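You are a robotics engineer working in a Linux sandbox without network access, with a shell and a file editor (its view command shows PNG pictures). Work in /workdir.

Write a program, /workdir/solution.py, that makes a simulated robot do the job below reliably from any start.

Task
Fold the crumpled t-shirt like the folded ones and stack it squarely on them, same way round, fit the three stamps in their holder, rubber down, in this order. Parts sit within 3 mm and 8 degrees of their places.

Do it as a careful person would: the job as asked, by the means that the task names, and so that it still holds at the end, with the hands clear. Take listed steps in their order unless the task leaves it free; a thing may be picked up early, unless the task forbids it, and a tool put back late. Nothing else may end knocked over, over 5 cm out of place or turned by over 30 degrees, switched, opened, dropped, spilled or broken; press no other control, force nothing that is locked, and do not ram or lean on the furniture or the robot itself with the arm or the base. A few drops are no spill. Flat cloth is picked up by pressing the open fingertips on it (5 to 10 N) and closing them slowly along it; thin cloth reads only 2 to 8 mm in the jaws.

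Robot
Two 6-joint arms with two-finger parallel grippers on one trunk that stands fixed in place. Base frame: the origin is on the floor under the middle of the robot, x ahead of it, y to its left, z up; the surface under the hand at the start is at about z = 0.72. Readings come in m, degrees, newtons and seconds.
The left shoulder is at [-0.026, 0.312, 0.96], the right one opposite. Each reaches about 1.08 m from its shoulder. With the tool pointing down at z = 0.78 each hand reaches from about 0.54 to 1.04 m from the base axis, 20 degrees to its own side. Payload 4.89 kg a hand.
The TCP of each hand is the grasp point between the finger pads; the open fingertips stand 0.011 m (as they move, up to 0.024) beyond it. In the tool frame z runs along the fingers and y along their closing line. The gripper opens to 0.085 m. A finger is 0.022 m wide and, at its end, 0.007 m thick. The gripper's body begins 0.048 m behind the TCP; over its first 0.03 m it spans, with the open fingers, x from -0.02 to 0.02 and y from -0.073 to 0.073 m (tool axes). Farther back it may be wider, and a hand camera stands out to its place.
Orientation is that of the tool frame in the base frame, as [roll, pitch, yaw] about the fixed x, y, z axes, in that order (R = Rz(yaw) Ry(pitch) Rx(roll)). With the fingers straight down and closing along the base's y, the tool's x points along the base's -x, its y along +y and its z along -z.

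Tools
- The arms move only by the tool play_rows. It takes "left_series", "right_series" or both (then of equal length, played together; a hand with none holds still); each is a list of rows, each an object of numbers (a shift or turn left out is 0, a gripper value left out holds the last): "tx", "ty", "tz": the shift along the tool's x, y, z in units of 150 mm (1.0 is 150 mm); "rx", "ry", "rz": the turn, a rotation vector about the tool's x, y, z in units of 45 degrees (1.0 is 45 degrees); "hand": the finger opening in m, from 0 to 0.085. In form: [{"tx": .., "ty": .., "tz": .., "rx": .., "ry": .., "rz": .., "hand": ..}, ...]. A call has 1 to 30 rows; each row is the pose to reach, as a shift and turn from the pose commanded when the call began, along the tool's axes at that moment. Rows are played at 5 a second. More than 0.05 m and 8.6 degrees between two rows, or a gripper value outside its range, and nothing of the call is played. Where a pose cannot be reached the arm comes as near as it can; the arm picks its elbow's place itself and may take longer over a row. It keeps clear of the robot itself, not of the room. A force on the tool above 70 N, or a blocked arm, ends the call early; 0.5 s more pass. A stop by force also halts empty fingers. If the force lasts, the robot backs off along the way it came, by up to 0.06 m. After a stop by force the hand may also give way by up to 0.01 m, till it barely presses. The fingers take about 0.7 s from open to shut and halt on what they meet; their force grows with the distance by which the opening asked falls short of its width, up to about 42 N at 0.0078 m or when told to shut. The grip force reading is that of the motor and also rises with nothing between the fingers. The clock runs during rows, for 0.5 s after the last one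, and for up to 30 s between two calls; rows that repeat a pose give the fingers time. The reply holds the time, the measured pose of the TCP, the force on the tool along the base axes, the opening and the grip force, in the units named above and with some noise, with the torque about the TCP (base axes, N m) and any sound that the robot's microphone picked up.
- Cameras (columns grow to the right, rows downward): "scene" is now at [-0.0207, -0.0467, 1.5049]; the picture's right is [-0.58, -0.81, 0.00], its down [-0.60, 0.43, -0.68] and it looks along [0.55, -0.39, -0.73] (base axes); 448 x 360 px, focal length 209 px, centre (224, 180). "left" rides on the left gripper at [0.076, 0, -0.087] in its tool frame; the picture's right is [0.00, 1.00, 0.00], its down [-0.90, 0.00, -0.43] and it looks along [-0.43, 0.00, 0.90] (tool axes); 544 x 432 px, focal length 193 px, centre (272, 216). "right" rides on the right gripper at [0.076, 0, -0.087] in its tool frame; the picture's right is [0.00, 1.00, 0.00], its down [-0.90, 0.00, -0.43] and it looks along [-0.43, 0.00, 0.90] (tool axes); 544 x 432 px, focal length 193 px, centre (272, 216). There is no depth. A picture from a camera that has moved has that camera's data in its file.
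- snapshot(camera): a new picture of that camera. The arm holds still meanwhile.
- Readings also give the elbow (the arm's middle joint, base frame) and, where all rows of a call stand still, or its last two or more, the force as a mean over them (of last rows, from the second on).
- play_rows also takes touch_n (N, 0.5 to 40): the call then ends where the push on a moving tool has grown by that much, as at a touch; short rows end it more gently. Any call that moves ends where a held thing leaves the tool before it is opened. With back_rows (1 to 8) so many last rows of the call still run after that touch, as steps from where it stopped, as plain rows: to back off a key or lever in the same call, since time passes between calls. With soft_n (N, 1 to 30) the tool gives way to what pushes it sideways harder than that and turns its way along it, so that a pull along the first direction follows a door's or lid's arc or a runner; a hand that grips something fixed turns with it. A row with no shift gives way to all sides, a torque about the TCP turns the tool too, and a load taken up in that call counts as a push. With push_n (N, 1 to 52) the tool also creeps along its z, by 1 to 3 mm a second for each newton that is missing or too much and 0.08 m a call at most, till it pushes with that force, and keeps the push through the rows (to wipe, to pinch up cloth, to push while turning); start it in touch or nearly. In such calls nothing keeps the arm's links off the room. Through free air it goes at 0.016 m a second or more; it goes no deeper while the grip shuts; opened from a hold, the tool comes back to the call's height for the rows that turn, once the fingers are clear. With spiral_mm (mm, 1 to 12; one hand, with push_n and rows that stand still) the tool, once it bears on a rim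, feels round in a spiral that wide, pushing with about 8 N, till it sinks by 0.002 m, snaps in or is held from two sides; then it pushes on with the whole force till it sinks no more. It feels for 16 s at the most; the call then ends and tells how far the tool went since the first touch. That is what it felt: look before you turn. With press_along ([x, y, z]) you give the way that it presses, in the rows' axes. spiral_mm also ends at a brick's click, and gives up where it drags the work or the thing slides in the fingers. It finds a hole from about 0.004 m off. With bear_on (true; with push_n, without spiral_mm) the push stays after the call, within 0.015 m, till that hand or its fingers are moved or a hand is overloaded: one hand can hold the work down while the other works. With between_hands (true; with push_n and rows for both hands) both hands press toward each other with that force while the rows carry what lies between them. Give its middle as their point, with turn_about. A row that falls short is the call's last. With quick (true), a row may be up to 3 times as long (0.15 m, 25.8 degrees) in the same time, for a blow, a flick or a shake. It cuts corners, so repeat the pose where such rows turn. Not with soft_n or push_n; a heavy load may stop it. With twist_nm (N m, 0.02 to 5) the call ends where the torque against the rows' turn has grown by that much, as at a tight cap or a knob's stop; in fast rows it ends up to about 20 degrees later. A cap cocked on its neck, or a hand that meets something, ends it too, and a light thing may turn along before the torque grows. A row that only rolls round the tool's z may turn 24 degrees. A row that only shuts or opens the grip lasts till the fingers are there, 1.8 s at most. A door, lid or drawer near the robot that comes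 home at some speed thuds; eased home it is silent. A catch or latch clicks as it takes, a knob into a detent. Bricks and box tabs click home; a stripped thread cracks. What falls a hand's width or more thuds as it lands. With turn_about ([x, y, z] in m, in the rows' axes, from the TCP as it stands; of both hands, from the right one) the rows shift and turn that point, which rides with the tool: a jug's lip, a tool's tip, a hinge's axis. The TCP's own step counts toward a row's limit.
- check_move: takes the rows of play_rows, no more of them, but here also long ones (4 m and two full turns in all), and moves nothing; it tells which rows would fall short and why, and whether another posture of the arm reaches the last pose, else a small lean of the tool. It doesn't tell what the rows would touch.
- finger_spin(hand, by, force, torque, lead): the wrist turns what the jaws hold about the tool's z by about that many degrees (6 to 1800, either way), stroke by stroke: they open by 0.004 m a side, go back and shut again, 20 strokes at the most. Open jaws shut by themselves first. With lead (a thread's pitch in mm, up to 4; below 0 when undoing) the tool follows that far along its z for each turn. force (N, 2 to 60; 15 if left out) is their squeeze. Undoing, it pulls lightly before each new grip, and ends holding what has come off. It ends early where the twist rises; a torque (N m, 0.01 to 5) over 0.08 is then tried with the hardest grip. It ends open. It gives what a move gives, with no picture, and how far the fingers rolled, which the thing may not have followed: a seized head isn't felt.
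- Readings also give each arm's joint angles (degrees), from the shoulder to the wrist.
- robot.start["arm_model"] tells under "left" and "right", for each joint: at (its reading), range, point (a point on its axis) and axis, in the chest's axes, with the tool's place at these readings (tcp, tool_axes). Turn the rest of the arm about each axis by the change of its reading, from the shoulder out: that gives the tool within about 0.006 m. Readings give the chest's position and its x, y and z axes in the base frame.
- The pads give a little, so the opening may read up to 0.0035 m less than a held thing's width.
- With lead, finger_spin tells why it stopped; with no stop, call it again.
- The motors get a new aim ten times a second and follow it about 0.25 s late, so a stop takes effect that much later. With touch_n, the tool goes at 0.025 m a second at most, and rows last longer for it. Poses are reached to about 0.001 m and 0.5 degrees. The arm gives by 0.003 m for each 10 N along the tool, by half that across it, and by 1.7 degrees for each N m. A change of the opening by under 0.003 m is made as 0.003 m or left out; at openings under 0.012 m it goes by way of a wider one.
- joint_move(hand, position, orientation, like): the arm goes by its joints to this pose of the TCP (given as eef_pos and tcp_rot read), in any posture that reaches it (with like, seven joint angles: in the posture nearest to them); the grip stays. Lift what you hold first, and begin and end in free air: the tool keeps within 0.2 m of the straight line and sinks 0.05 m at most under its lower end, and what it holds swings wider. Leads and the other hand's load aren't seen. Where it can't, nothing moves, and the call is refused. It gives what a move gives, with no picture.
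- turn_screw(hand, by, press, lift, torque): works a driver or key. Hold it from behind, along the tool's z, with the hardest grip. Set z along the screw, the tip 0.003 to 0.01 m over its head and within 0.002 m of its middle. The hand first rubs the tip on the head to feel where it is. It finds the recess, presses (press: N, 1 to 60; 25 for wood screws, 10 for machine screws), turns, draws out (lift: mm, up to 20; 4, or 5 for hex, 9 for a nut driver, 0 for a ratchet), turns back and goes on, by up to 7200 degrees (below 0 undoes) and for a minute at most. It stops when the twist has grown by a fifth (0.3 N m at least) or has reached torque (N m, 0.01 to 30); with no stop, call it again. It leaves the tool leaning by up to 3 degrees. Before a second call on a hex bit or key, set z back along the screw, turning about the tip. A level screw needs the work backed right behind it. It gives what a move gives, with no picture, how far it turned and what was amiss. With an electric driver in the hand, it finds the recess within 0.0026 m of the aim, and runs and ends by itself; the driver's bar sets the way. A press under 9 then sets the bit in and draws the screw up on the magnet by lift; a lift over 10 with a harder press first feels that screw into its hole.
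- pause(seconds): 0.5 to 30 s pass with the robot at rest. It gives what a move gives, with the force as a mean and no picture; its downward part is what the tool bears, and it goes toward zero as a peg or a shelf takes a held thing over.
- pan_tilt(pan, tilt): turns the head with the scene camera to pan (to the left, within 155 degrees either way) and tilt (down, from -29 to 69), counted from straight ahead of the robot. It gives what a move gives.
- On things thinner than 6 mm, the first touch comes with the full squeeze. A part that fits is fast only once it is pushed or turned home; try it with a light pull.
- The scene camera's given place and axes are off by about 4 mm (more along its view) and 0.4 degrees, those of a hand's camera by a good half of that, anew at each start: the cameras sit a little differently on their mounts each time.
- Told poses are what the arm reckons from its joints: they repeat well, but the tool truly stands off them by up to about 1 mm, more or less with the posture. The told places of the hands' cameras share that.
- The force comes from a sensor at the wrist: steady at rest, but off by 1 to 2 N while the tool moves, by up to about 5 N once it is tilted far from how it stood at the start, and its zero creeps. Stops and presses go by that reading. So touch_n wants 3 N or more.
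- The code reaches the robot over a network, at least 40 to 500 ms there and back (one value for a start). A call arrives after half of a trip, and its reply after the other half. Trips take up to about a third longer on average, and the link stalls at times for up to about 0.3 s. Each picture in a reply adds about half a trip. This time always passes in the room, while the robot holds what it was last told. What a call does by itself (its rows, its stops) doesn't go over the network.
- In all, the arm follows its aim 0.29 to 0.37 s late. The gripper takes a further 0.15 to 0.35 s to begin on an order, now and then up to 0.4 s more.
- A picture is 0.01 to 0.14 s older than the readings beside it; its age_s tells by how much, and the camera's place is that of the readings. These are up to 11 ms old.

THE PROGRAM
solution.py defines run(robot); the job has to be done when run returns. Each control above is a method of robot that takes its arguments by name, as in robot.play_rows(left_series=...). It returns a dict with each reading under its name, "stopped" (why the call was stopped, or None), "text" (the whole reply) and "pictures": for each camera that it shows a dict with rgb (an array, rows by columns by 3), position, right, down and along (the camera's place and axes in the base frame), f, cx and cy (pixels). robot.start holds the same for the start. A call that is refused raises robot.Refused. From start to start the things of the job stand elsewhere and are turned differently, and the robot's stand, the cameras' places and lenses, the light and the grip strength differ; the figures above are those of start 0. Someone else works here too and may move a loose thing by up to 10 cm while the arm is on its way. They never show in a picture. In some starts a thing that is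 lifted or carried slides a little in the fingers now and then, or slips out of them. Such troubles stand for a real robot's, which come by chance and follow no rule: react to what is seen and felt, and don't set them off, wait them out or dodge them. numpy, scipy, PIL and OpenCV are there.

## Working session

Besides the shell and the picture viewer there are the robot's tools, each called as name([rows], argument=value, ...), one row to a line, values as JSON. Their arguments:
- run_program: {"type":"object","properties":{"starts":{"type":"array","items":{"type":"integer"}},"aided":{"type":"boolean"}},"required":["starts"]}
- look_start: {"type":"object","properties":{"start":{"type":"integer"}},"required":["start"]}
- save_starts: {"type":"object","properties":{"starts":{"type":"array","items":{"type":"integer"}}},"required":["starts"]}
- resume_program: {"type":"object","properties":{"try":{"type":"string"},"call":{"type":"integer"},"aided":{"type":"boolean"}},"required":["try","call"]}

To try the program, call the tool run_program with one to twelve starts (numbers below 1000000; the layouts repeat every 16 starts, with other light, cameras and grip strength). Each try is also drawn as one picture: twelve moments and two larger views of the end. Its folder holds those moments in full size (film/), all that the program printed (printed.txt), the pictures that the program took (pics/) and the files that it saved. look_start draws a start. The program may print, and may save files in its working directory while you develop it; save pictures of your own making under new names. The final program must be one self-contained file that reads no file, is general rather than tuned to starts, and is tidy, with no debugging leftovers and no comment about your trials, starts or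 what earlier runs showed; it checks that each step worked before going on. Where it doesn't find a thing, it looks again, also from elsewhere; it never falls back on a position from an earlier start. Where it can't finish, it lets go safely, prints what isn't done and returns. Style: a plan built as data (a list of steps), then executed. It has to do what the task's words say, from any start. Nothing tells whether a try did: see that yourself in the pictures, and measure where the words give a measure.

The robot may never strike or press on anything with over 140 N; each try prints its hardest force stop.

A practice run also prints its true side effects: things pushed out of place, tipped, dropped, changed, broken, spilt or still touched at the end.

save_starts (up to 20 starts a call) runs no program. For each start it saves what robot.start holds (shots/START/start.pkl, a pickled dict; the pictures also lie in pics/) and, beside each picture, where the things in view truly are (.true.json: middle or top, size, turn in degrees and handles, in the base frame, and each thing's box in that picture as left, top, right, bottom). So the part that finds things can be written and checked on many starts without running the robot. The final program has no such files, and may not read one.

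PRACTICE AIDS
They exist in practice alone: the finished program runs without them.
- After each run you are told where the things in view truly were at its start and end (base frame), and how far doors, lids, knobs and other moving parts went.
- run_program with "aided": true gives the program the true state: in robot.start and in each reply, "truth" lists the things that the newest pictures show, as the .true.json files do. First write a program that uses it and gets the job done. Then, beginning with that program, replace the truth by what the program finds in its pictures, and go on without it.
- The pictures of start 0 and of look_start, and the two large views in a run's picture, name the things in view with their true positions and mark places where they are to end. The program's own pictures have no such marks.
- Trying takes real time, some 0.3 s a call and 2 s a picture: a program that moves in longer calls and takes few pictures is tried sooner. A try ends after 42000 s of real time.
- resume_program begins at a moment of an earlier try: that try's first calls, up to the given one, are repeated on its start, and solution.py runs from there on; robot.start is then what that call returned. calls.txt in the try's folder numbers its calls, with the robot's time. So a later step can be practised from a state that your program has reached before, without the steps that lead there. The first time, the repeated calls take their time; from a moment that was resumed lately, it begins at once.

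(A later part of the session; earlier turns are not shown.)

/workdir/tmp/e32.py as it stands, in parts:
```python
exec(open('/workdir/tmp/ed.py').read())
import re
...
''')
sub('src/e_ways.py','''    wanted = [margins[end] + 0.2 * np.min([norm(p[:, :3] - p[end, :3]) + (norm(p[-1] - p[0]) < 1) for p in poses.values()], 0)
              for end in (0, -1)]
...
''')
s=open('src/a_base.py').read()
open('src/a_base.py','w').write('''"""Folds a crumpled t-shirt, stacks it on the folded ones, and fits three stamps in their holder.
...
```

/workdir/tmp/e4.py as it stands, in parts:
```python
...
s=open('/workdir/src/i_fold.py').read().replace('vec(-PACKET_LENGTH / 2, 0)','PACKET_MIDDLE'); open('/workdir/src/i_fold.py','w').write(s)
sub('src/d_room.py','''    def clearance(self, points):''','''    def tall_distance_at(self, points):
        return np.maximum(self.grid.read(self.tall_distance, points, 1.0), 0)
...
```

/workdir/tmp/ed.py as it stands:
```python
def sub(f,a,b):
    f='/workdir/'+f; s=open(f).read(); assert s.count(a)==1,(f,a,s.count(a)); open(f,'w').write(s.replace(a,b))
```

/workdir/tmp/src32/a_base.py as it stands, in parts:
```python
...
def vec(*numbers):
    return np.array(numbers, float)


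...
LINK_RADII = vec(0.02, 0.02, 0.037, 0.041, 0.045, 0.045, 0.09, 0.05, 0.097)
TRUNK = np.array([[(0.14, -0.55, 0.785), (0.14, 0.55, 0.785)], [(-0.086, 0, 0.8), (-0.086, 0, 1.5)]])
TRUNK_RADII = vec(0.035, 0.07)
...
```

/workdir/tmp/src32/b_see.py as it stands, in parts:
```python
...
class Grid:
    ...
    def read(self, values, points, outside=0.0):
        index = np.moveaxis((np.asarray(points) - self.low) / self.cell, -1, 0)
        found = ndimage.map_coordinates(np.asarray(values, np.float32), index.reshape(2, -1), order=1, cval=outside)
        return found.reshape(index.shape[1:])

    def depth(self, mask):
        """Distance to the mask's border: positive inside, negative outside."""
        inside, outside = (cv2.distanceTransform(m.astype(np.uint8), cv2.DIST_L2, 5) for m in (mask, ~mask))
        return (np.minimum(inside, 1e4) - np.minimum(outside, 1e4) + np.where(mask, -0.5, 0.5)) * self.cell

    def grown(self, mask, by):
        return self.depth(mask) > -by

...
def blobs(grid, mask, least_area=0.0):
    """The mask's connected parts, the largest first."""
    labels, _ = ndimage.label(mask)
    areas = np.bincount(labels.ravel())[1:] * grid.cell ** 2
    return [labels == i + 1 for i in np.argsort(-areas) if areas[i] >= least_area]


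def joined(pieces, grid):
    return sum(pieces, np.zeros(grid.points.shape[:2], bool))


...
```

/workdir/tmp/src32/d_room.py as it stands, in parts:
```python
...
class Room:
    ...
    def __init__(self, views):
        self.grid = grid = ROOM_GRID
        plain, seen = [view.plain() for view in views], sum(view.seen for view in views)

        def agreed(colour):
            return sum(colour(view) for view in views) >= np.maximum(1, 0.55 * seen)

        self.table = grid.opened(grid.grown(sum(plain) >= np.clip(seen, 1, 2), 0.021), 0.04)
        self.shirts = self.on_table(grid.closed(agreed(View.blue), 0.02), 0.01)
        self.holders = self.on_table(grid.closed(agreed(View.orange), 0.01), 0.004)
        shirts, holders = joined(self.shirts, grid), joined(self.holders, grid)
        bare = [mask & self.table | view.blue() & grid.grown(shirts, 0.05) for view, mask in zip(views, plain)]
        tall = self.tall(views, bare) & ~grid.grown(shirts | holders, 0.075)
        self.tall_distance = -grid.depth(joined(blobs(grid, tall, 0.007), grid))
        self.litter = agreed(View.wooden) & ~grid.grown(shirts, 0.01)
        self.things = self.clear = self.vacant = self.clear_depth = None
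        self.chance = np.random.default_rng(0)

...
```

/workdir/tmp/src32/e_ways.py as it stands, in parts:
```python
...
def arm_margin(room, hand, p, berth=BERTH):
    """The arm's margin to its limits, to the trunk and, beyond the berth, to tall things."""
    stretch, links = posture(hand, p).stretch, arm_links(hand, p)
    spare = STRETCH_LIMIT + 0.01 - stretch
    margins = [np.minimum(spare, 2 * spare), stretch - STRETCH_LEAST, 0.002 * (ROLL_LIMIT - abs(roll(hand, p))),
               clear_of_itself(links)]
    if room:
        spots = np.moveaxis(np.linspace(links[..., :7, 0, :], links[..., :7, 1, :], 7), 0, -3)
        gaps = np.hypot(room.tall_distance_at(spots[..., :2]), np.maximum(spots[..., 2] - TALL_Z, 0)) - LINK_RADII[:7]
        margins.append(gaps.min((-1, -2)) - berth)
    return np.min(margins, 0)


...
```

```bash
cd /workdir; cat src/c_parts.py src/b_see.py
```

```text
# ---------------------------------------------------------------- the stamps and their holder
# The holder's own x runs across it. A stamp's own x lies the same way when it sits in its pocket.

def rectangle(length, width):
    return resampled(np.array([(1, 1), (-1, 1), (-1, -1), (1, -1)]) * (length / 2, width / 2), 0.002)


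def circle(width):
    return resampled(heading(np.arange(0, 360, 5)) * width / 2, 0.002)


Stamp = namedtuple("Stamp", "name mark shape widths symmetry pocket")
STAMPS = (Stamp("square", View.red, rectangle(0.044, 0.044), {0: 0.044, 90: 0.044}, 90, vec(0, 0.075)),
          Stamp("round", View.yellow, circle(0.048), dict.fromkeys(range(0, 180, 15), 0.048), 15, vec(0, -0.005)),
          Stamp("oblong", View.green, rectangle(0.056, 0.03), {0: 0.03, 90: 0.056}, 180, vec(0, -0.08)))
STAMP_HEIGHT = 0.032
HOLDER_SIZE = vec(0.0745, 0.2202)
RIM_Z, POCKET_Z = 0.736, 0.7255


def aligned(shape, grid, mask, place, reaches=(0.015, 0.01, 0.006, 0.004, 0.003, 0.002, 0.002)):
    """The shape moved onto the mask's outline: its place, its scale and the share of it that fits."""
    own, own_normals = shape
    outline, outline_normals = grid.outline(mask, 0.001)
    tree = cKDTree(np.hstack([outline, 0.004 * outline_normals]))
    place, scale = np.array(place, float), 1.0
    for reach in reaches:
        arms, normals = turned(own * scale, place[2]), turned(own_normals, place[2])
        distance, index = tree.query(np.hstack([place[:2] + arms, 0.004 * normals]))
        weights = np.maximum(1 - (distance / reach) ** 2, 0)
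        misses = np.sum((outline[index] - place[:2] - arms) * normals, -1)
        slopes = np.column_stack([normals, np.sum(turned(arms, 90) * normals, -1), np.sum(arms * normals, -1)])
        weighted = slopes.T * weights
        step = np.linalg.solve(weighted @ slopes + np.diag([0.1, 0.1, 1e-3, 2e-3]), weighted @ misses)
        place += vec(*step[:2], np.degrees(step[2]))
        scale *= 1 + step[3]
    return place, scale, np.mean(distance < 0.002)


def holder_in(view, near):
    """The holder's place, either way round."""
    grid = view.grid
    pieces = blobs(grid, grid.opened(view.orange(), 0.002), 0.002)
    if pieces:
        core = min(pieces, key=lambda piece: norm(grid.points[piece] - near).min())
        table = np.median(view.red_blue[grid.ring(core, 0.015, 0.04) & view.seen])
        tinted = view.seen & (view.red_blue > 0.6 * table + 0.4 * np.median(view.red_blue[core]))
        mask = max(blobs(grid, grid.opened(tinted, 0.002)), key=lambda piece: (piece & core).sum())
        guesses = [box_round(grid.points[part]) for part in (mask, core)]
        place, scale, share = max((aligned(rectangle(*HOLDER_SIZE), grid, mask, guess) for guess in guesses),
                                  key=lambda fit: fit[2])
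        if share > 0.6 and abs(scale - 1) < 0.07:
            return place
    raise Setback("the holder is not in view")


def pockets_matched(view, place):
    """The holder's place, turned the way round in which the pockets' rims lie on edges in the picture."""
    shades = cv2.GaussianBlur(view.light, (0, 0), 2.0)
    edges = np.hypot(*np.gradient(shades))
    rims = np.vstack([stamp.shape[0] + 0.001 * stamp.shape[1] + stamp.pocket for stamp in STAMPS])
    return max((place, place + (0, 0, 180)), key=lambda way: np.sqrt(view.grid.read(edges, placed(rims, way))).mean())


def marks_in(view, stamp):
    """The places where the stamp's mark shows on wood."""
    grid, wood = view.grid, view.wooden() & ~view.red() & ~view.orange()
    marks = blobs(grid, grid.opened(stamp.mark(view), 0.001), 0.00004)[:20]
    return [grid.points[mark].mean(0) for mark in marks
            if grid.area(mark) < 0.0012 and wood[grid.ring(mark, 0.003, 0.007)].mean() > 0.6]


def mark_near(view, stamp, near, within):
    for mark in marks_in(view, stamp):
        if norm(mark - near) < within:
            return mark
    raise Setback(f"the {stamp.name} stamp is not where it was seen")


def stamp_in(view, stamp, near):
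    """The stamp's place, from the outline of its top."""
    grid, middle = view.grid, mark_near(view, stamp, near, 0.04)
    distance, mark = norm(grid.points - middle), stamp.mark(view)
    wood = (distance < 0.019) & ~grid.grown(mark, 0.002) & view.wooden()
    top = view.seen & (view.red_blue > np.median(view.red_blue[wood]) - 0.22)
    top &= view.red_green < np.median(view.red_green[wood]) + 0.13
    top = ndimage.binary_fill_holes(top | grid.grown(mark & (distance < 0.018), 0.001) | (distance < 0.01))
    top = min(blobs(grid, grid.opened(top & (distance < 0.042), 0.003)), key=lambda piece: distance[piece].min())
    fits = [aligned(stamp.shape, grid, top, (*middle, angle)) for angle in range(0, stamp.symmetry, 30)]
    place, scale, share = max(fits, key=lambda fit: fit[2])
    if share < 0.5 or not 0.88 < scale < 1.25:
        raise Setback(f"the {stamp.name} stamp's outline is unclear")
    return place

# ---------------------------------------------------------------- seeing

SHIRT_TINT = vec(-0.305, 0, 0.075)


class Grid:
    """A square-celled map of the table's plane: rows run along x, columns along y."""

    def __init__(self, low, high, cell):
        self.low, self.cell = np.asarray(low, float), cell
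        axes = [np.arange(a, b, cell) for a, b in zip(low, high)]
        self.points = np.stack(np.meshgrid(*axes, indexing="ij"), -1)

    def read(self, values, points, outside=0.0):
        index = np.moveaxis((np.asarray(points) - self.low) / self.cell, -1, 0)
        found = ndimage.map_coordinates(np.asarray(values, np.float32), index.reshape(2, -1), order=1, cval=outside)
        return found.reshape(index.shape[1:])

    def depth(self, mask):
        """Distance to the mask's border: positive inside, negative outside."""
        inside, outside = (cv2.distanceTransform(m.astype(np.uint8), cv2.DIST_L2, 5) for m in (mask, ~mask))
        return (np.minimum(inside, 1e4) - np.minimum(outside, 1e4) + np.where(mask, -0.5, 0.5)) * self.cell

    def grown(self, mask, by):
        return self.depth(mask) > -by

    def opened(self, mask, by):
        return mask & self.grown(self.depth(mask) > by, by + self.cell)

    def closed(self, mask, by):
        return ~self.opened(~mask, by)

    def ring(self, mask, inner, outer):
        return abs(self.depth(mask) + (inner + outer) / 2) < (outer - inner) / 2

    def inside(self, corners):
        cells = np.round((corners - self.low) / self.cell).astype(np.int32)
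        return cv2.fillPoly(np.zeros(self.points.shape[:2], np.uint8), [cells[:, ::-1].copy()], 1) > 0

    def area(self, mask):
        return mask.sum() * self.cell ** 2

    def outline(self, mask, spacing=0.004):
        contours, _ = cv2.findContours(mask.astype(np.uint8), cv2.RETR_EXTERNAL, cv2.CHAIN_APPROX_NONE)
        ring = max(contours, key=cv2.contourArea)[:, 0, ::-1] * self.cell + self.low
        points, normals = resampled(ndimage.gaussian_filter1d(ring, 1.0, axis=0, mode="wrap"), spacing)
        return points + normals * self.cell / 2, normals


def resampled(ring, spacing):
    """Evenly spaced points round a closed line, anticlockwise, and their outward normals."""
    following = np.roll(ring, -1, axis=0)
    if np.sum(ring[:, 0] * following[:, 1] - ring[:, 1] * following[:, 0]) < 0:
        ring = ring[::-1]
    ring = np.vstack([ring, ring[:1]])
    run = np.append(0, np.cumsum(norm(np.diff(ring, axis=0))))
    at = np.linspace(0, run[-1], max(8, int(run[-1] / spacing)), endpoint=False)
    points = np.stack([np.interp(at, run, ring[:, k]) for k in (0, 1)], -1)
    return points, turned(unit(np.roll(points, -1, axis=0) - np.roll(points, 1, axis=0)), -90)


def project(picture, xy, z):
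    offset = np.concatenate([xy, np.broadcast_to(z, xy.shape[:-1])[..., None]], -1) - picture["position"]
    depth = np.maximum(offset @ picture["along"], 1e-4)
    return (picture["cx"] - 0.5 + picture["f"] * (offset @ picture["right"]) / depth,
            picture["cy"] - 0.5 + picture["f"] * (offset @ picture["down"]) / depth)


class View:
    """A picture laid on one level, as if seen from straight above. A hand's gap masks its fingers."""

    def __init__(self, picture, grid, z, gap=None):
        self.picture, self.grid, self.z = picture, grid, z
        self.u, self.v = u, v = project(picture, grid.points, z)
        rows, columns = picture["rgb"].shape[:2]
        self.seen = (u > 1) & (v > 1) & (u < columns - 2) & (v < rows - 2)
        if gap is not None:
            aside, below = abs(u - picture["cx"]) / picture["f"], (v - picture["cy"]) / picture["f"]
            finger = 4.0 * gap - 0.05
            self.seen &= ~((below > 0.05) & (aside > finger) & (aside < finger + 0.37))
            self.seen &= ~((below > 0.31) & (aside > finger)) & (below < 0.62)
        self.rgb = self.laid(cv2.GaussianBlur(np.asarray(picture["rgb"], np.float32), (0, 0), 0.6))
        red, green, blue = np.moveaxis(np.log(self.rgb + 4) + np.float32(picture.get("balance", 0)), -1, 0)
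        self.light, self.red_blue, self.red_green, self.green_blue = green, red - blue, red - green, green - blue

    def laid(self, image):
        return cv2.remap(image, self.u.astype(np.float32), self.v.astype(np.float32), cv2.INTER_LINEAR)

    def blue(self):
        return self.seen & (self.red_blue < -0.17) & (self.green_blue < 0.07)

    def red(self):
        return self.seen & (self.red_green > 0.45) & (self.green_blue < 0.35)

    def green(self):
        return self.seen & (self.red_green < -0.08) & (self.green_blue > 0.16)

    def yellow(self):
        return self.seen & (self.green_blue - 1.5 * self.red_green > 0.3) & (self.red_green > -0.05)

    def orange(self):
        glaring = (self.rgb[..., 0] > 250) & (self.red_green > 0.25) & (self.red_blue > 0.65)
        return self.seen & (glaring | (self.red_green > 0.3) & (self.green_blue > 0.42) & (self.red_blue > 0.88))

    def wooden(self):
        return self.seen & (self.red_blue > 0.47)

    def plain(self):
        """Wide, even stretches that are neither cloth, nor floor, nor the robot's dark base."""
        shades = cv2.GaussianBlur(np.log(np.asarray(self.picture["rgb"], np.float32) + 10), (0, 0), 1.5)
        shades = np.dstack([shades[..., 1], 1.5 * (shades[..., 0] - shades[..., 2])])
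        slope = np.sqrt(np.sum(np.square(np.gradient(shades, axis=(0, 1))), (0, 3)))
        even = self.seen & (self.laid(slope) < 0.015) & ~self.blue() & ~self.wooden()
        even &= self.light > np.percentile(np.append(self.light[self.seen], 0), 90) - 0.85
        return joined(blobs(self.grid, self.grid.opened(even, 0.012), 0.03), self.grid)


def colour_balance(views):
    """What has to be added to one camera's log colours to give the shirts in its views their usual tint."""
    masks = [view.grid.opened(view.blue(), 0.02) for view in views]
    tints = np.vstack([np.dstack([view.red_green, 0 * view.light, -view.green_blue])[mask]
                       for view, mask in zip(views, masks)])
    return np.clip(SHIRT_TINT - np.median(tints, 0), -0.1, 0.1) if len(tints) > 150 else np.zeros(3)


def blobs(grid, mask, least_area=0.0):
    """The mask's connected parts, the largest first."""
    labels, _ = ndimage.label(mask)
    areas = np.bincount(labels.ravel())[1:] * grid.cell ** 2
    return [labels == i + 1 for i in np.argsort(-areas) if areas[i] >= least_area]


def joined(pieces, grid):
    return sum(pieces, np.zeros(grid.points.shape[:2], bool))


def hull(mask):
    filled = np.zeros(mask.shape, np.uint8)
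    if mask.any():
        cv2.fillConvexPoly(filled, cv2.convexHull(np.int32(np.argwhere(mask)[:, ::-1])), 1)
    return filled > 0


def box_round(points):
    """The place of the smallest rectangle round the points, with its x along the short side."""
    middle, size, angle = cv2.minAreaRect(np.float32(points * 1000))
    return vec(*np.divide(middle, 1000), angle + 90 * (size[0] > size[1]))
```

```bash
cd /workdir; ls runs/032_start163/s1[3-9]*png runs/032_start163/s2*png | sed 's/.*\///' | tr '\n' ' ' | cut -c1-1800; cd runs/032_start163; python - <<'E'
import cv2,glob,numpy as np
ims=[]
for n in (133,135,139,146,148,150,152,159):
    f=glob.glob(f's{n}*png')[0]; im=cv2.imread(f); im=im[60:330,137:407]; im=cv2.resize(im,None,fx=1.8,fy=1.8,interpolation=cv2.INTER_CUBIC); cv2.putText(im,str(n),(4,18),0,.6,(0,255,255),2); ims.append(im)
fs=sorted(glob.glob('s2[0-9][0-9]*png'))
for f in [f for f in fs if 'closely' in f][-10::3]:
    im=cv2.imread(f); im=im[60:330,137:407]; im=cv2.resize(im,None,fx=1.8,fy=1.8,interpolation=cv2.INTER_CUBIC); cv2.putText(im,f[:4],(4,18),0,.6,(0,255,255),2); ims.append(im)
cv2.imwrite('/workdir/tmp/a.png',np.vstack([np.hstack(ims[i:i+4]) for i in range(0,12,4)]))
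E
grep -E "grip_stamp right=1 |grip_stamp left=1 |PRINT|agreed" log.txt | tail -42 | cut -c1-170
```

```text
s133_left_find_stamp-look.png s135_right_find_stamp-look_closely.png s137_right_find_stamp-look_closely.png s139_right_move_stamp-grip_stamp.png s146_left_find_stamp-look.png s148_right_find_stamp-look_closely.png s150_right_find_stamp-look_closely.png s152_right_move_stamp-grip_stamp.png s159_right_find_stamp-look.png s161_right_find_stamp-look_closely.png s163_right_find_stamp-look_closely.png s165_right_move_stamp-grip_stamp.png s172_right_find_stamp-look.png s174_right_find_stamp-look_closely.png s176_right_find_stamp-look_closely.png s178_right_move_stamp-grip_stamp.png s185_right_find_stamp-look.png s187_right_find_stamp-look_closely.png s189_right_find_stamp-look_closely.png s191_right_move_stamp-grip_stamp.png s198_right_find_stamp-look.png s200_right_find_stamp-look_closely.png s202_right_find_stamp-look_closely.png s204_right_move_stamp-grip_stamp.png s211_right_find_stamp-look.png s213_right_find_stamp-look_closely.png s215_right_find_stamp-look_closely.png s217_right_move_stamp-grip_stamp.png s224_right_find_stamp-look.png s226_right_find_stamp-look_closely.png s228_right_find_stamp-look_closely.png s230_right_move_stamp-grip_stamp.png s237_right_find_stamp-look.png s239_right_find_stamp-look_closely.png s241_right_find_stamp-look_closely.png s243_right_move_stamp-grip_stamp.png s250_left_find_stamp-look.png s252_right_find_stamp-look_closely.png s254_right_find_stamp-look_closely.png s256_right_move_stamp-grip_stamp.png s267_right_find_stamp-look.png s269_right_find_stamp-look_closely.png s271_right_find_stamp-look_closely.png s273_right_move_stamp-grip_stamp.png s281_right_find_stamp-look.png s283_right_find_stamp-look_closely.png s285_right_find_stamp-look_closely.png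 s287_right_move_stamp-grip_stamp.png 
  # find_holder agreed_place [0.6541, -0.1488, 360.1656] from [[0.6543, -0.1507, 360.1433], [0.654, -0.1469, 0.1878]] cpu 0.0
  # find_stamp agreed_place [0.5744, -0.3825, 8.4875] from [[0.5732, -0.3807, 8.5989], [0.5756, -0.3842, 8.376]] cpu 0.0
109 grip_stamp right=1 real 5 t 299.5  r [0.5745, -0.3826, 0.7578] F[-0.1, -0.5, 1.3] g0.0439/30.3
  # find_stamp agreed_place [0.5672, -0.0672, 0.0131] from [[0.5653, -0.0673, 0.0097], [0.569, -0.0672, 0.0166]] cpu 0.0
127 grip_stamp left=1 real 4 t 338.4  l [0.5676, -0.067, 0.7573] F[-0.4, -0.7, 1.0] g0.0484/29.6
PRINT fit the round stamp: it slipped out of the fingers
  # find_stamp agreed_place [0.6564, -0.1559, 0.0093] from [[0.6553, -0.1543, 0.0117], [0.6575, -0.1575, 0.0069]] cpu 0.0
142 grip_stamp right=1 real 3 t 363.9  r [0.6563, -0.1562, 0.7738] F[0.0, -0.4, 0.8] g0.048/28.8
PRINT fit the round stamp: a move ended early (stopped in row 6 (right hand): the held thing left the tool; the commanded pose is now the measured one)
  # find_stamp agreed_place [0.6597, -0.2278, -0.2663] from [[0.6583, -0.2258, -0.2603], [0.6611, -0.2297, -0.2723]] cpu 0.0
155 grip_stamp right=1 real 4 t 388.7  r [0.66, -0.2274, 0.7736] F[0.9, 2.8, 1.7] g0.0516/34.0
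PRINT fit the round stamp: the fingers do not hold the round stamp squarely
  # find_stamp agreed_place [0.6593, -0.2277, -0.2551] from [[0.6608, -0.2295, -0.2726], [0.6578, -0.2258, -0.2376]] cpu 0.0
168 grip_stamp right=1 real 4 t 408.4  r [0.6594, -0.2273, 0.7738] F[0.6, 2.2, 2.4] g0.0512/33.7
PRINT fit the round stamp: the fingers do not hold the round stamp squarely
  # find_stamp agreed_place [0.6577, -0.2278, -0.2615] from [[0.6591, -0.2296, -0.2653], [0.6563, -0.2259, -0.2576]] cpu 0.0
181 grip_stamp right=1 real 4 t 428.0  r [0.6571, -0.2271, 0.7739] F[0.3, 1.4, 1.7] g0.0516/33.4
PRINT fit the round stamp: the fingers do not hold the round stamp squarely
  # find_stamp agreed_place [0.6577, -0.2277, -0.2817] from [[0.659, -0.2295, -0.285], [0.6565, -0.2259, -0.2785]] cpu 0.0
194 grip_stamp right=1 real 5 t 447.3  r [0.6577, -0.2272, 0.7741] F[0.6, 1.9, 1.9] g0.0516/33.6
PRINT fit the round stamp: the fingers do not hold the round stamp squarely
  # find_stamp agreed_place [0.6575, -0.2277, -0.2751] from [[0.6587, -0.2295, -0.2922], [0.6563, -0.2259, -0.2581]] cpu 0.0
207 grip_stamp right=1 real 6 t 467.0  r [0.6567, -0.227, 0.7736] F[0.0, 1.2, 2.0] g0.0516/33.7
PRINT fit the round stamp: the fingers do not hold the round stamp squarely
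  # find_stamp agreed_place [0.657, -0.2278, -0.2403] from [[0.6582, -0.2297, -0.2505], [0.6558, -0.2259, -0.2301]] cpu 0.0
220 grip_stamp right=1 real 6 t 487.4  r [0.657, -0.2272, 0.7738] F[0.5, 0.2, 1.8] g0.0512/33.3
PRINT fit the round stamp: the fingers do not hold the round stamp squarely
  # find_stamp agreed_place [0.656, -0.2279, -0.2801] from [[0.6573, -0.2297, -0.2672], [0.6548, -0.2261, -0.2929]] cpu 0.0
233 grip_stamp right=1 real 6 t 507.8  r [0.6557, -0.2269, 0.7737] F[0.4, 2.8, 1.5] g0.0512/34.0
PRINT fit the round stamp: the fingers do not hold the round stamp squarely
  # find_stamp agreed_place [0.6552, -0.2281, -0.2781] from [[0.6565, -0.2301, -0.2984], [0.6539, -0.2261, -0.2579]] cpu 0.0
246 grip_stamp right=1 real 6 t 528.1  r [0.6555, -0.2274, 0.7746] F[0.1, 2.7, 1.5] g0.0512/33.9
PRINT fit the round stamp: the fingers do not hold the round stamp squarely
  # find_stamp agreed_place [0.5731, -0.2217, 15.8037] from [[0.5721, -0.2202, 15.7345], [0.5741, -0.2233, 15.8728]] cpu 0.0
259 grip_stamp right=1 real 5 t 552.9  r [0.5729, -0.2214, 0.7589] F[0.4, -1.2, 0.4] g0.03/29.8
PRINT fit the oblong stamp: the oblong stamp does not sit in its pocket
  # find_stamp agreed_place [0.646, -0.2297, -0.3899] from [[0.6472, -0.2315, -0.5744], [0.6447, -0.2279, -0.2055]] cpu 0.0
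276 grip_stamp right=1 real 5 t 582.0  r [0.6471, -0.2297, 0.7755] F[0.5, -0.2, 0.6] g0.03/31.6
  # find_stamp agreed_place [0.5524, -0.3093, 0.9102] from [[0.5536, -0.3108, 0.9169], [0.5513, -0.3078, 0.9035]] cpu 0.0
290 grip_stamp right=1 real 7 t 604.6  r [0.5522, -0.3092, 0.7596] F[0.0, -0.7, 0.4] g0.03/29.4
PRINT Not done: fit the round stamp
```

View /workdir/tmp/a.png

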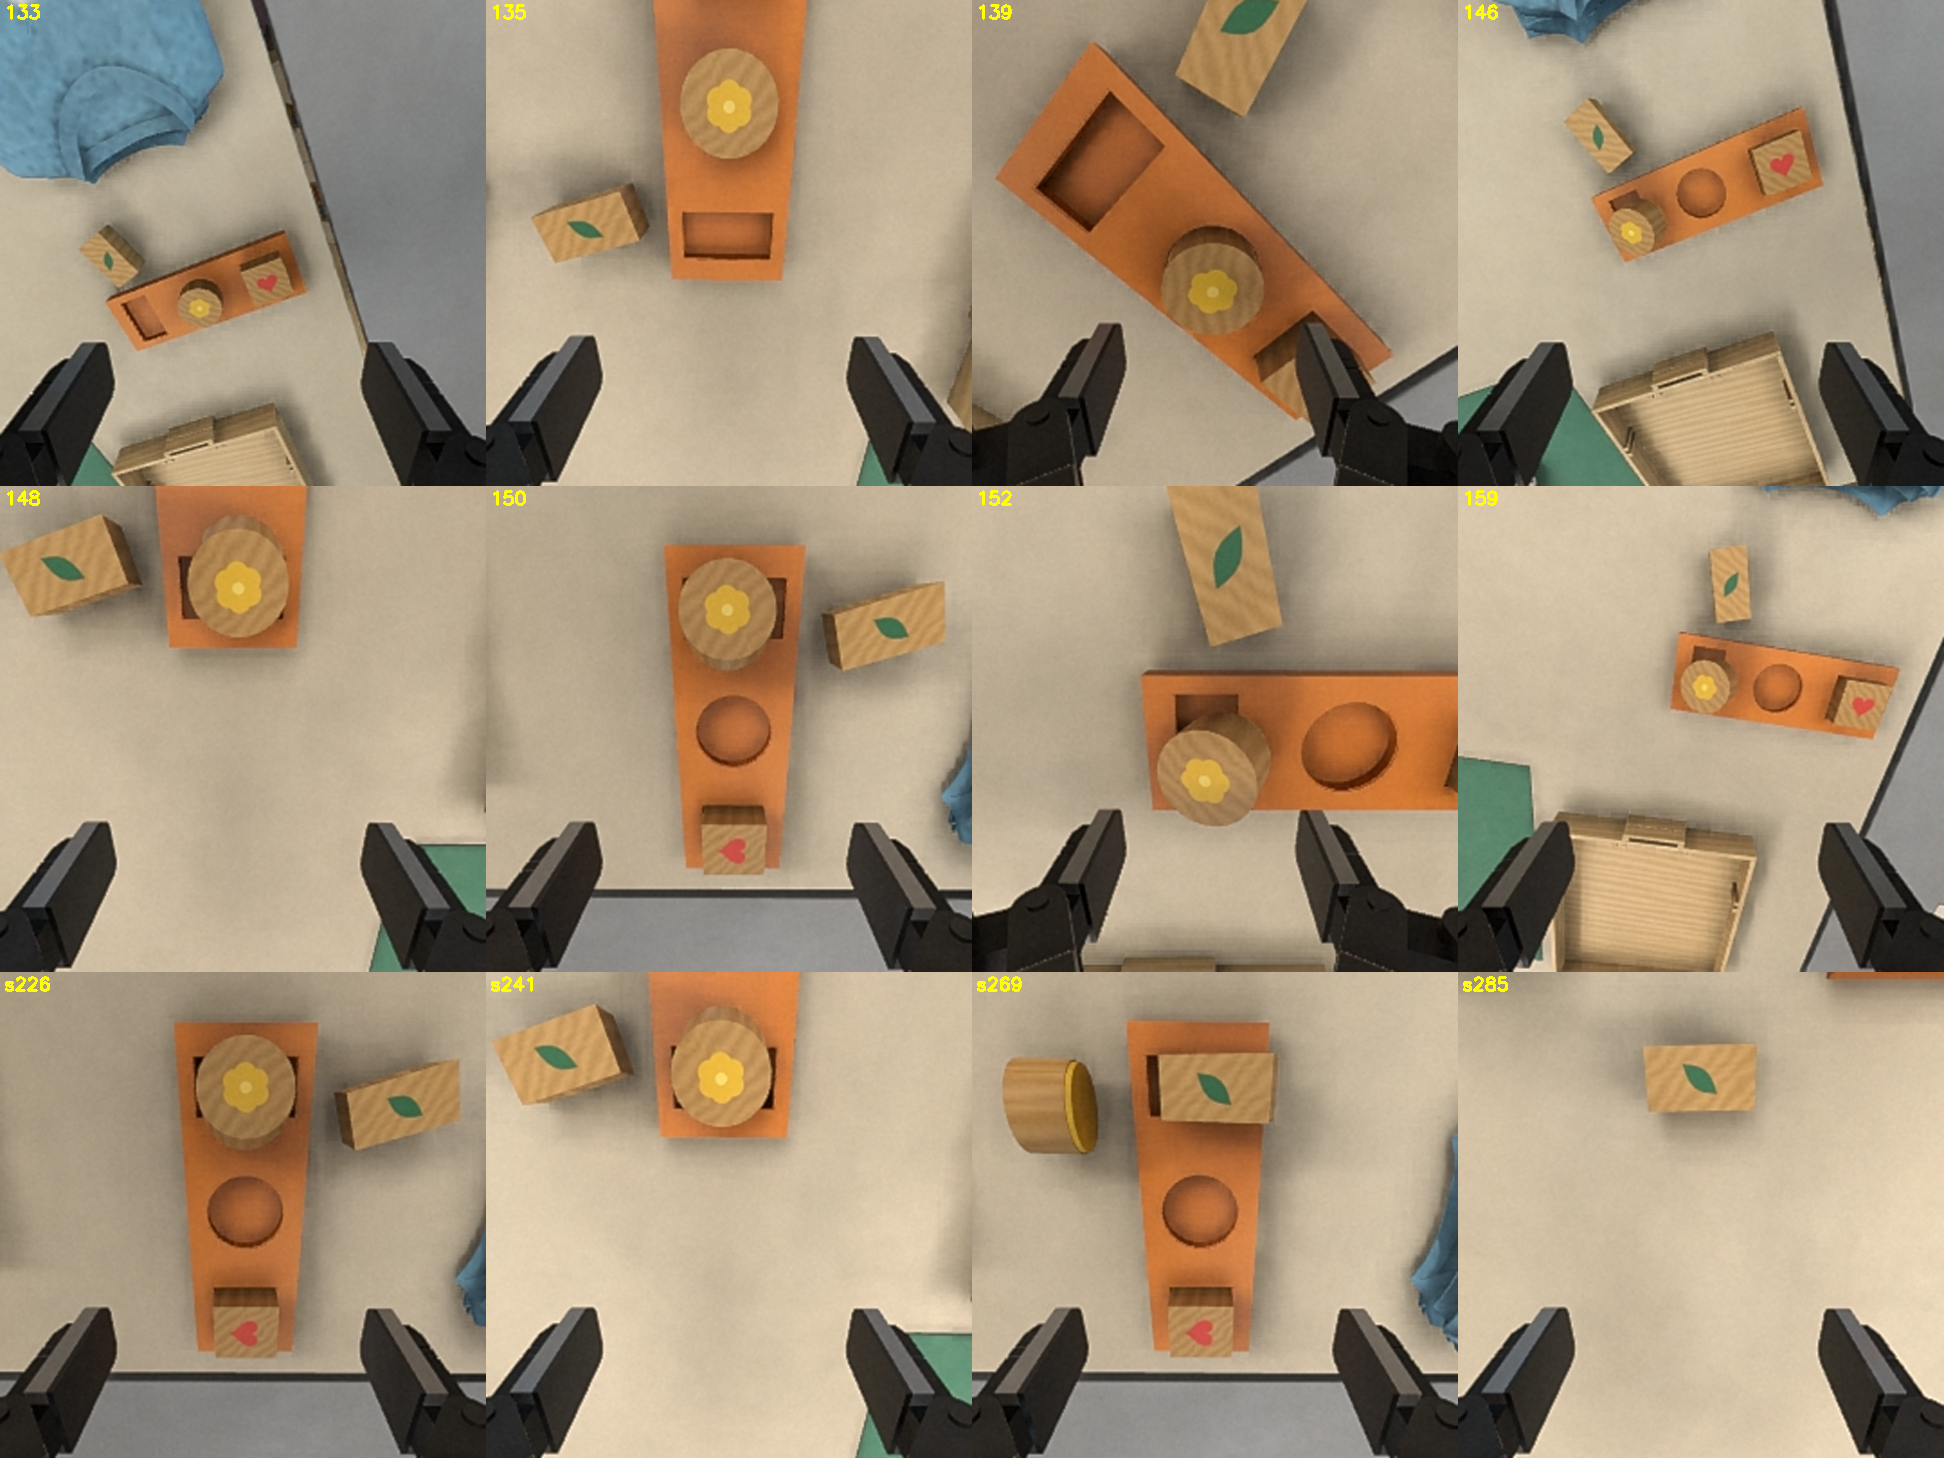

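```bash
cd /workdir; python - <<'E'
exec(open('/workdir/tmp/ed.py').read())
sub('src/d_room.py','''        tall = self.tall(views, bare) & ~grid.grown(shirts | holders, 0.075)
        self.tall_distance = -grid.depth(joined(blobs(grid, tall, 0.007), grid))
''','''        low = grid.grown(shirts | holders, 0.075)
        tall = joined(blobs(grid, self.tall(views, bare) & ~low, 0.007), grid)
        self.tall_distance = -grid.depth(grid.grown(tall, 0.06) & ~self.table & ~low)
''')
sub('src/e_ways.py','''        spots = np.moveaxis(np.linspace(links[..., :7, 0, :], links[..., :7, 1, :], 7), 0, -3)
''','''        starts, ends = np.moveaxis(links[..., :7, :, :], -2, 0)
        spots = np.moveaxis(np.linspace(starts, ends + LINK_OVERHANGS * (ends - starts), 7), 0, -3)
''')
sub('src/a_base.py','''TRUNK = np''','''LINK_OVERHANGS = vec(0, 0, 0, 0, 0.28, 0, 0)[:, None]
TRUNK = np''')
E
python dev/tall.py | grep margin; cat dev/mock.py | head -80
```

```text
170 [0.591, -0.28, 0.853] [0.42, 0.193, 0.265] [ 0.5285  0.1395  0.7447 85.3971 -3.2974  0.1651] margin -0.05150319756194949
174 [0.641, -0.33, 0.853] [0.42, 0.193, 0.265] [ 0.572   0.0844  0.7472 90.2916 -3.1984 -0.3164] margin -0.04094805735349655
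175 [0.641, -0.33, 0.853] [0.42, 0.193, 0.265] [  0.6268   0.0674   0.7467  95.1058  -1.9527 -11.4242] margin -0.028442403107881542
121 [0.641, -0.23, 0.853] [0.42, 0.193, 0.265] [  0.5335   0.1341   0.747  -83.5364  -1.7815 -12.2848] margin -0.02667762133479118
95 [0.641, -0.33, 0.853] [0.42, 0.193, 0.265] [ 0.5882  0.1123  0.7471 90.7    -3.0998 -0.0379] margin -0.029080994233489033
# kinematic mock with a scripted shirt. usage: mock.py layout
import sys,pickle,json,os,glob
L=int(sys.argv[1]); os.makedirs(f'/workdir/tmp/mock{L}',exist_ok=True); os.chdir(f'/workdir/tmp/mock{L}')
exec(compile(open('/workdir/solution.py').read(),'/workdir/solution.py','exec'))
def load(f):
    p={k:np.array(v) if isinstance(v,list) else v for k,v in json.load(open(f[:-4]+'.json')).items()}; p['rgb']=cv2.imread(f)[:,:,::-1].copy(); return p
SV=sorted(glob.glob(f'/workdir/runs/009_start{L}/s*sv*.png')); VIEWS=[View(load(f),ROOM_GRID,TABLE_Z,None if 'scene' in f else .085) for f in SV]
Room0=Room; ROOM=Room0(VIEWS); Room=lambda v:ROOM
T={}
for f in glob.glob(f'/workdir/shots/{L}/pics/*.true.json'):
    for t in json.load(open(f))['things']:
        if not(t['name'].startswith('folded') and t['centre'][2]<.74): T[t['name']]=t
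for f in glob.glob(f'/workdir/runs/009_start{L}/true*.json'): T.update(json.load(open(f)))
t=T.get('folded blue t-shirt') if L!=6 else dict(centre=[.35,.2],yaw=-45); PC=vec(*t['centre'][:2],t['yaw']+90); PILE=vec(*placed(vec(.107,0),PC),PC[2])
HOLD=vec(*ROOM.middle(ROOM.holders[0]),PC[2]); ST={s.name:vec(*T[s.name+' stamp']['centre'][:2],T[s.name+' stamp']['yaw']+90) if s.name+' stamp' in T else vec(*placed(vec(-.1,s.pocket[1]),HOLD),20) for s in STAMPS}
hp=load(glob.glob('/workdir/runs/007_start2/s*heap*.png')[0]); c=vec(*HEAPS[2]); HEAP=Cloth(View(hp,Grid(c-.2,c+.2,.002),.728,.085)).outline-c
o=T['blue t-shirt']; full=lambda a,b:pattern(a,b)[0]
SH=dict(poly=HEAP,place=vec(*HEAPS[L],bearing(vec(*o['own_corners'][3][:2])-HEAPS[L])-bearing(hp['own'][3,:2]-c)),pr=None,n=0)
class Mock:
    class Refused(Exception): pass
    def __init__(s):
        s.start=pickle.load(open(f'/workdir/shots/{L}/start.pkl','rb')); s.st=dict(s.start); s.st['text']=''; s.st['t']=0; s.start['truth']=list(T.values()); s.held=None
    def pan_tilt(s,**k): return dict(s.st)
    def snapshot(s,camera):
        if camera=='scene': return dict(pictures=s.start['pictures'],text='')
        R=Rotation.from_euler('xyz',s.st[camera+'_tcp_rot'],degrees=True).as_matrix()
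        p=dict(position=s.st[camera+'_eef_pos']+R@[.076,0,-.087],right=R@[0,1,0],down=R@[-.9025,0,-.4307],along=R@[-.4307,0,.9025],f=192.7,cx=272,cy=216)
        im=np.full((432,544,3),(200,186,156),np.uint8)
        def fill(q,z,col): cv2.fillPoly(im,[(np.stack(project(p,q,z),-1).clip(-2000,2000)*16).round().astype('i4')],col,cv2.LINE_AA,4)
        def pr(pl,z):
            for y,r,col in ((.049,.02,(220,70,70)),(0,.024,(240,240,230)),(-.049,.014,(50,130,90))): fill(placed(circle(2*r)[0]+(0,y),pl),z,col)
        B=(105,146,158); fill(placed(PACKET[0],PILE),.758,B); pr(vec(*placed(vec(-.138,0),PILE),PILE[2]),.758)
        z=SH.get('z',.728); fill(placed(SH['poly'],SH['place']),z,B)
        if SH['pr'] is not None: pr(vec(*placed(vec(*SH['pr'][:2]),SH['place']),SH['place'][2]+SH['pr'][2]),z)
        if z>.77: cv2.polylines(im,[(np.stack(project(p,placed(COLLAR_SEAM,SH['place']),z),-1)*16).round().astype('i4')],False,(90,125,136),1,cv2.LINE_AA,4)
        fill(placed(rectangle(*HOLDER_SIZE)[0],HOLD),RIM_Z,(230,140,68))
        for st in STAMPS: fill(placed(st.shape[0]+st.pocket,HOLD),RIM_Z,(190,116,56))
        for st,col in zip(STAMPS,((220,80,70),(230,205,70),(70,130,95))): fill(placed(st.shape[0],ST[st.name]),.752,(205,160,100)); fill(placed(circle(.014)[0],ST[st.name]),.752,col)
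        p['rgb']=im; return dict(pictures={camera:p},text='')
    def play_rows(s,**k):
        a=Arms(s); a.readings=s.st; R0={h:Rotation.from_euler('xyz',s.st[h+'_tcp_rot'],degrees=True) for h in HANDS}; p0={h:vec(*s.st[h+'_eef_pos']) for h in HANDS}
        hs=[h for h in HANDS if h+'_series' in k]; n=len(k[hs[0]+'_series']); assert n<=30; s.st['t']=round(s.st['t']+n*.2+1,1); w=where(1)
        for i in range(n):
            for h in hs:
                v=np.array([[0]*6]+[list(r.values())[:6] for r in k[h+'_series']]); d=v[i+1]-v[i]; q=3 if k.get('quick') else 1
                assert (Rotation.from_rotvec(v[i,3:]*45,degrees=True).inv()*Rotation.from_rotvec(v[i+1,3:]*45,degrees=True)).magnitude()<.15*q and norm(d[:3])*.15<=.05*q,(d,q)
                s.st[h+'_eef_pos']=(p0[h]+R0[h].apply(v[i+1,:3]*.15*(.2 if w=='pull_taut' else .6 if 'touch_n' in k and w!='grip_stamp' else 1))).round(4).tolist(); s.st[h+'_tcp_rot']=(R0[h]*Rotation.from_rotvec(v[i+1,3:]*45,degrees=True)).as_euler('xyz',degrees=True).tolist()
                if 'hand' in k[h+'_series'][i]: s.st[h+'_finger_gap']=max(.004,k[h+'_series'][i]['hand']+.009*(w=='grip_stamp'))
                s.st[h+'_grasp_force']=15; p=a.pose(h); st=posture(h,p).stretch
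                if arm_margin(ROOM,h,p)<-.008: log('WARN margin',h,i,p,arm_margin(ROOM,h,p),arm_margin(None,h,p))
                if st>.815 or st<.16 or abs(roll(h,p))>168: log('WARN',h,i,p,st,roll(h,p))
            ap=arms_apart(a.pose('left'),a.pose('right'))
            if ap<-.005: log('WARN apart',i,ap)
        return dict(s.st)
RNG=np.random.default_rng(int(os.environ.get('SEED',0))+100*L); NOISE=float(os.environ.get('NOISE',0))
rel0=Worker.release
def release(w,*a,**k):
    who=where(4); P=w.way.poses
    if 'nudge' in who: return rel0(w,*a,**k)
    P=w.way.poses; E=np.array([p[-1] for p in P.values()]); S=np.array([p[max(-len(p),-1-4*BETWEEN)] for p in P.values()]); d=unit((E-S).mean(0)[:2]); m=E[:,:2].mean(0); ang=bearing(d)
    F0=np.array([p[0] for p in P.values()]); FU=(E[norm(F0[:,:2]-SH['place'][:2]).argmin(),:2]-m)@turned(d,90)>0
    if 'draw_out' in who: SH.update(poly=np.array([(.02,.01),(-.15,.07),(-.47,.08),(-.46,-.08),(-.15,-.04),(.02,-.01)]),place=vec(*m,ang),pr=(-.23,.01,-90),z=.728)
    elif 'by_ends' in who: SH.update(poly=np.vstack([[(-.105,0)],OPEN_SIDE[5:],np.multiply(OPEN_SIDE[:4:-1],(1,-1))]),place=vec(*(m+.11*d),ang),pr=(-.14,0,0) if FU else None)
    elif 'lay_flat' in who:
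        e=RNG.uniform(-1,1,3)*NOISE; d=turned(d,7*e[2]); m=m+.008*e[:2]
        SH.update(poly=FLAT[0],place=vec(*(m+.069*d),bearing(d)) if 'shoulders' in where(5) else vec(*(m-.395*d),bearing(d)+180),pr=None,n=0)
    elif 'fold_side' in who: SH['n']+=len(P); SH.update(poly=[0,full(SLANTED_SIDE,OPEN_SIDE),full(FOLDED_SIDE,OPEN_SIDE),full(FOLDED_SIDE,SLANTED_SIDE),STRIP[0],STRIP[0]][SH['n']])
    elif 'fold_across' in who: SH.update(poly=DOUBLED[0],pr=None)
    elif 'turn_over' in who:
        on=E[0,2]>.785; d=unit(list(P.values())[0][-1,:2]-list(P.values())[0][-3,:2]); SH.update(place=vec(*(m+.062*d),bearing(d)),z=.777 if on else .728,pr=(-.144,0,0) if on else None)
    elif 'off_pile' in who: pass
    elif 'stack_shirt' in who: e=RNG.uniform(-1,1)*NOISE*.03; SH.update(poly=PACKET[0],place=vec(*placed(vec(0,e),PILE),PILE[2]+e*280),z=.782,pr=(-.144,0,0))
    elif 'square_up' in who: SH.update(place=PILE)
    elif 'turn_onto' in who: SH.update(poly=PACKET[0],place=PILE,z=.782,pr=(-.144,0,0))
    elif 'set_down' in who: n=min(ST,key=lambda k:norm(ST[k][:2]-F0[0,:2])); ST[n]=vec(*E[0,:2],ST[n][2]+E[0,3]-F0[0,3]); log('MOVED',n,F0[0,:2],E[0,:2])
    elif 'nudge' in who: pass
    elif 'vcarry' in who: SH.update(place=PILE,z=.777)
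    elif 'carry_to' in who: SH.update(place=PILE,z=.777)
    rel0(w,*a,**k)
Worker.release=release
```

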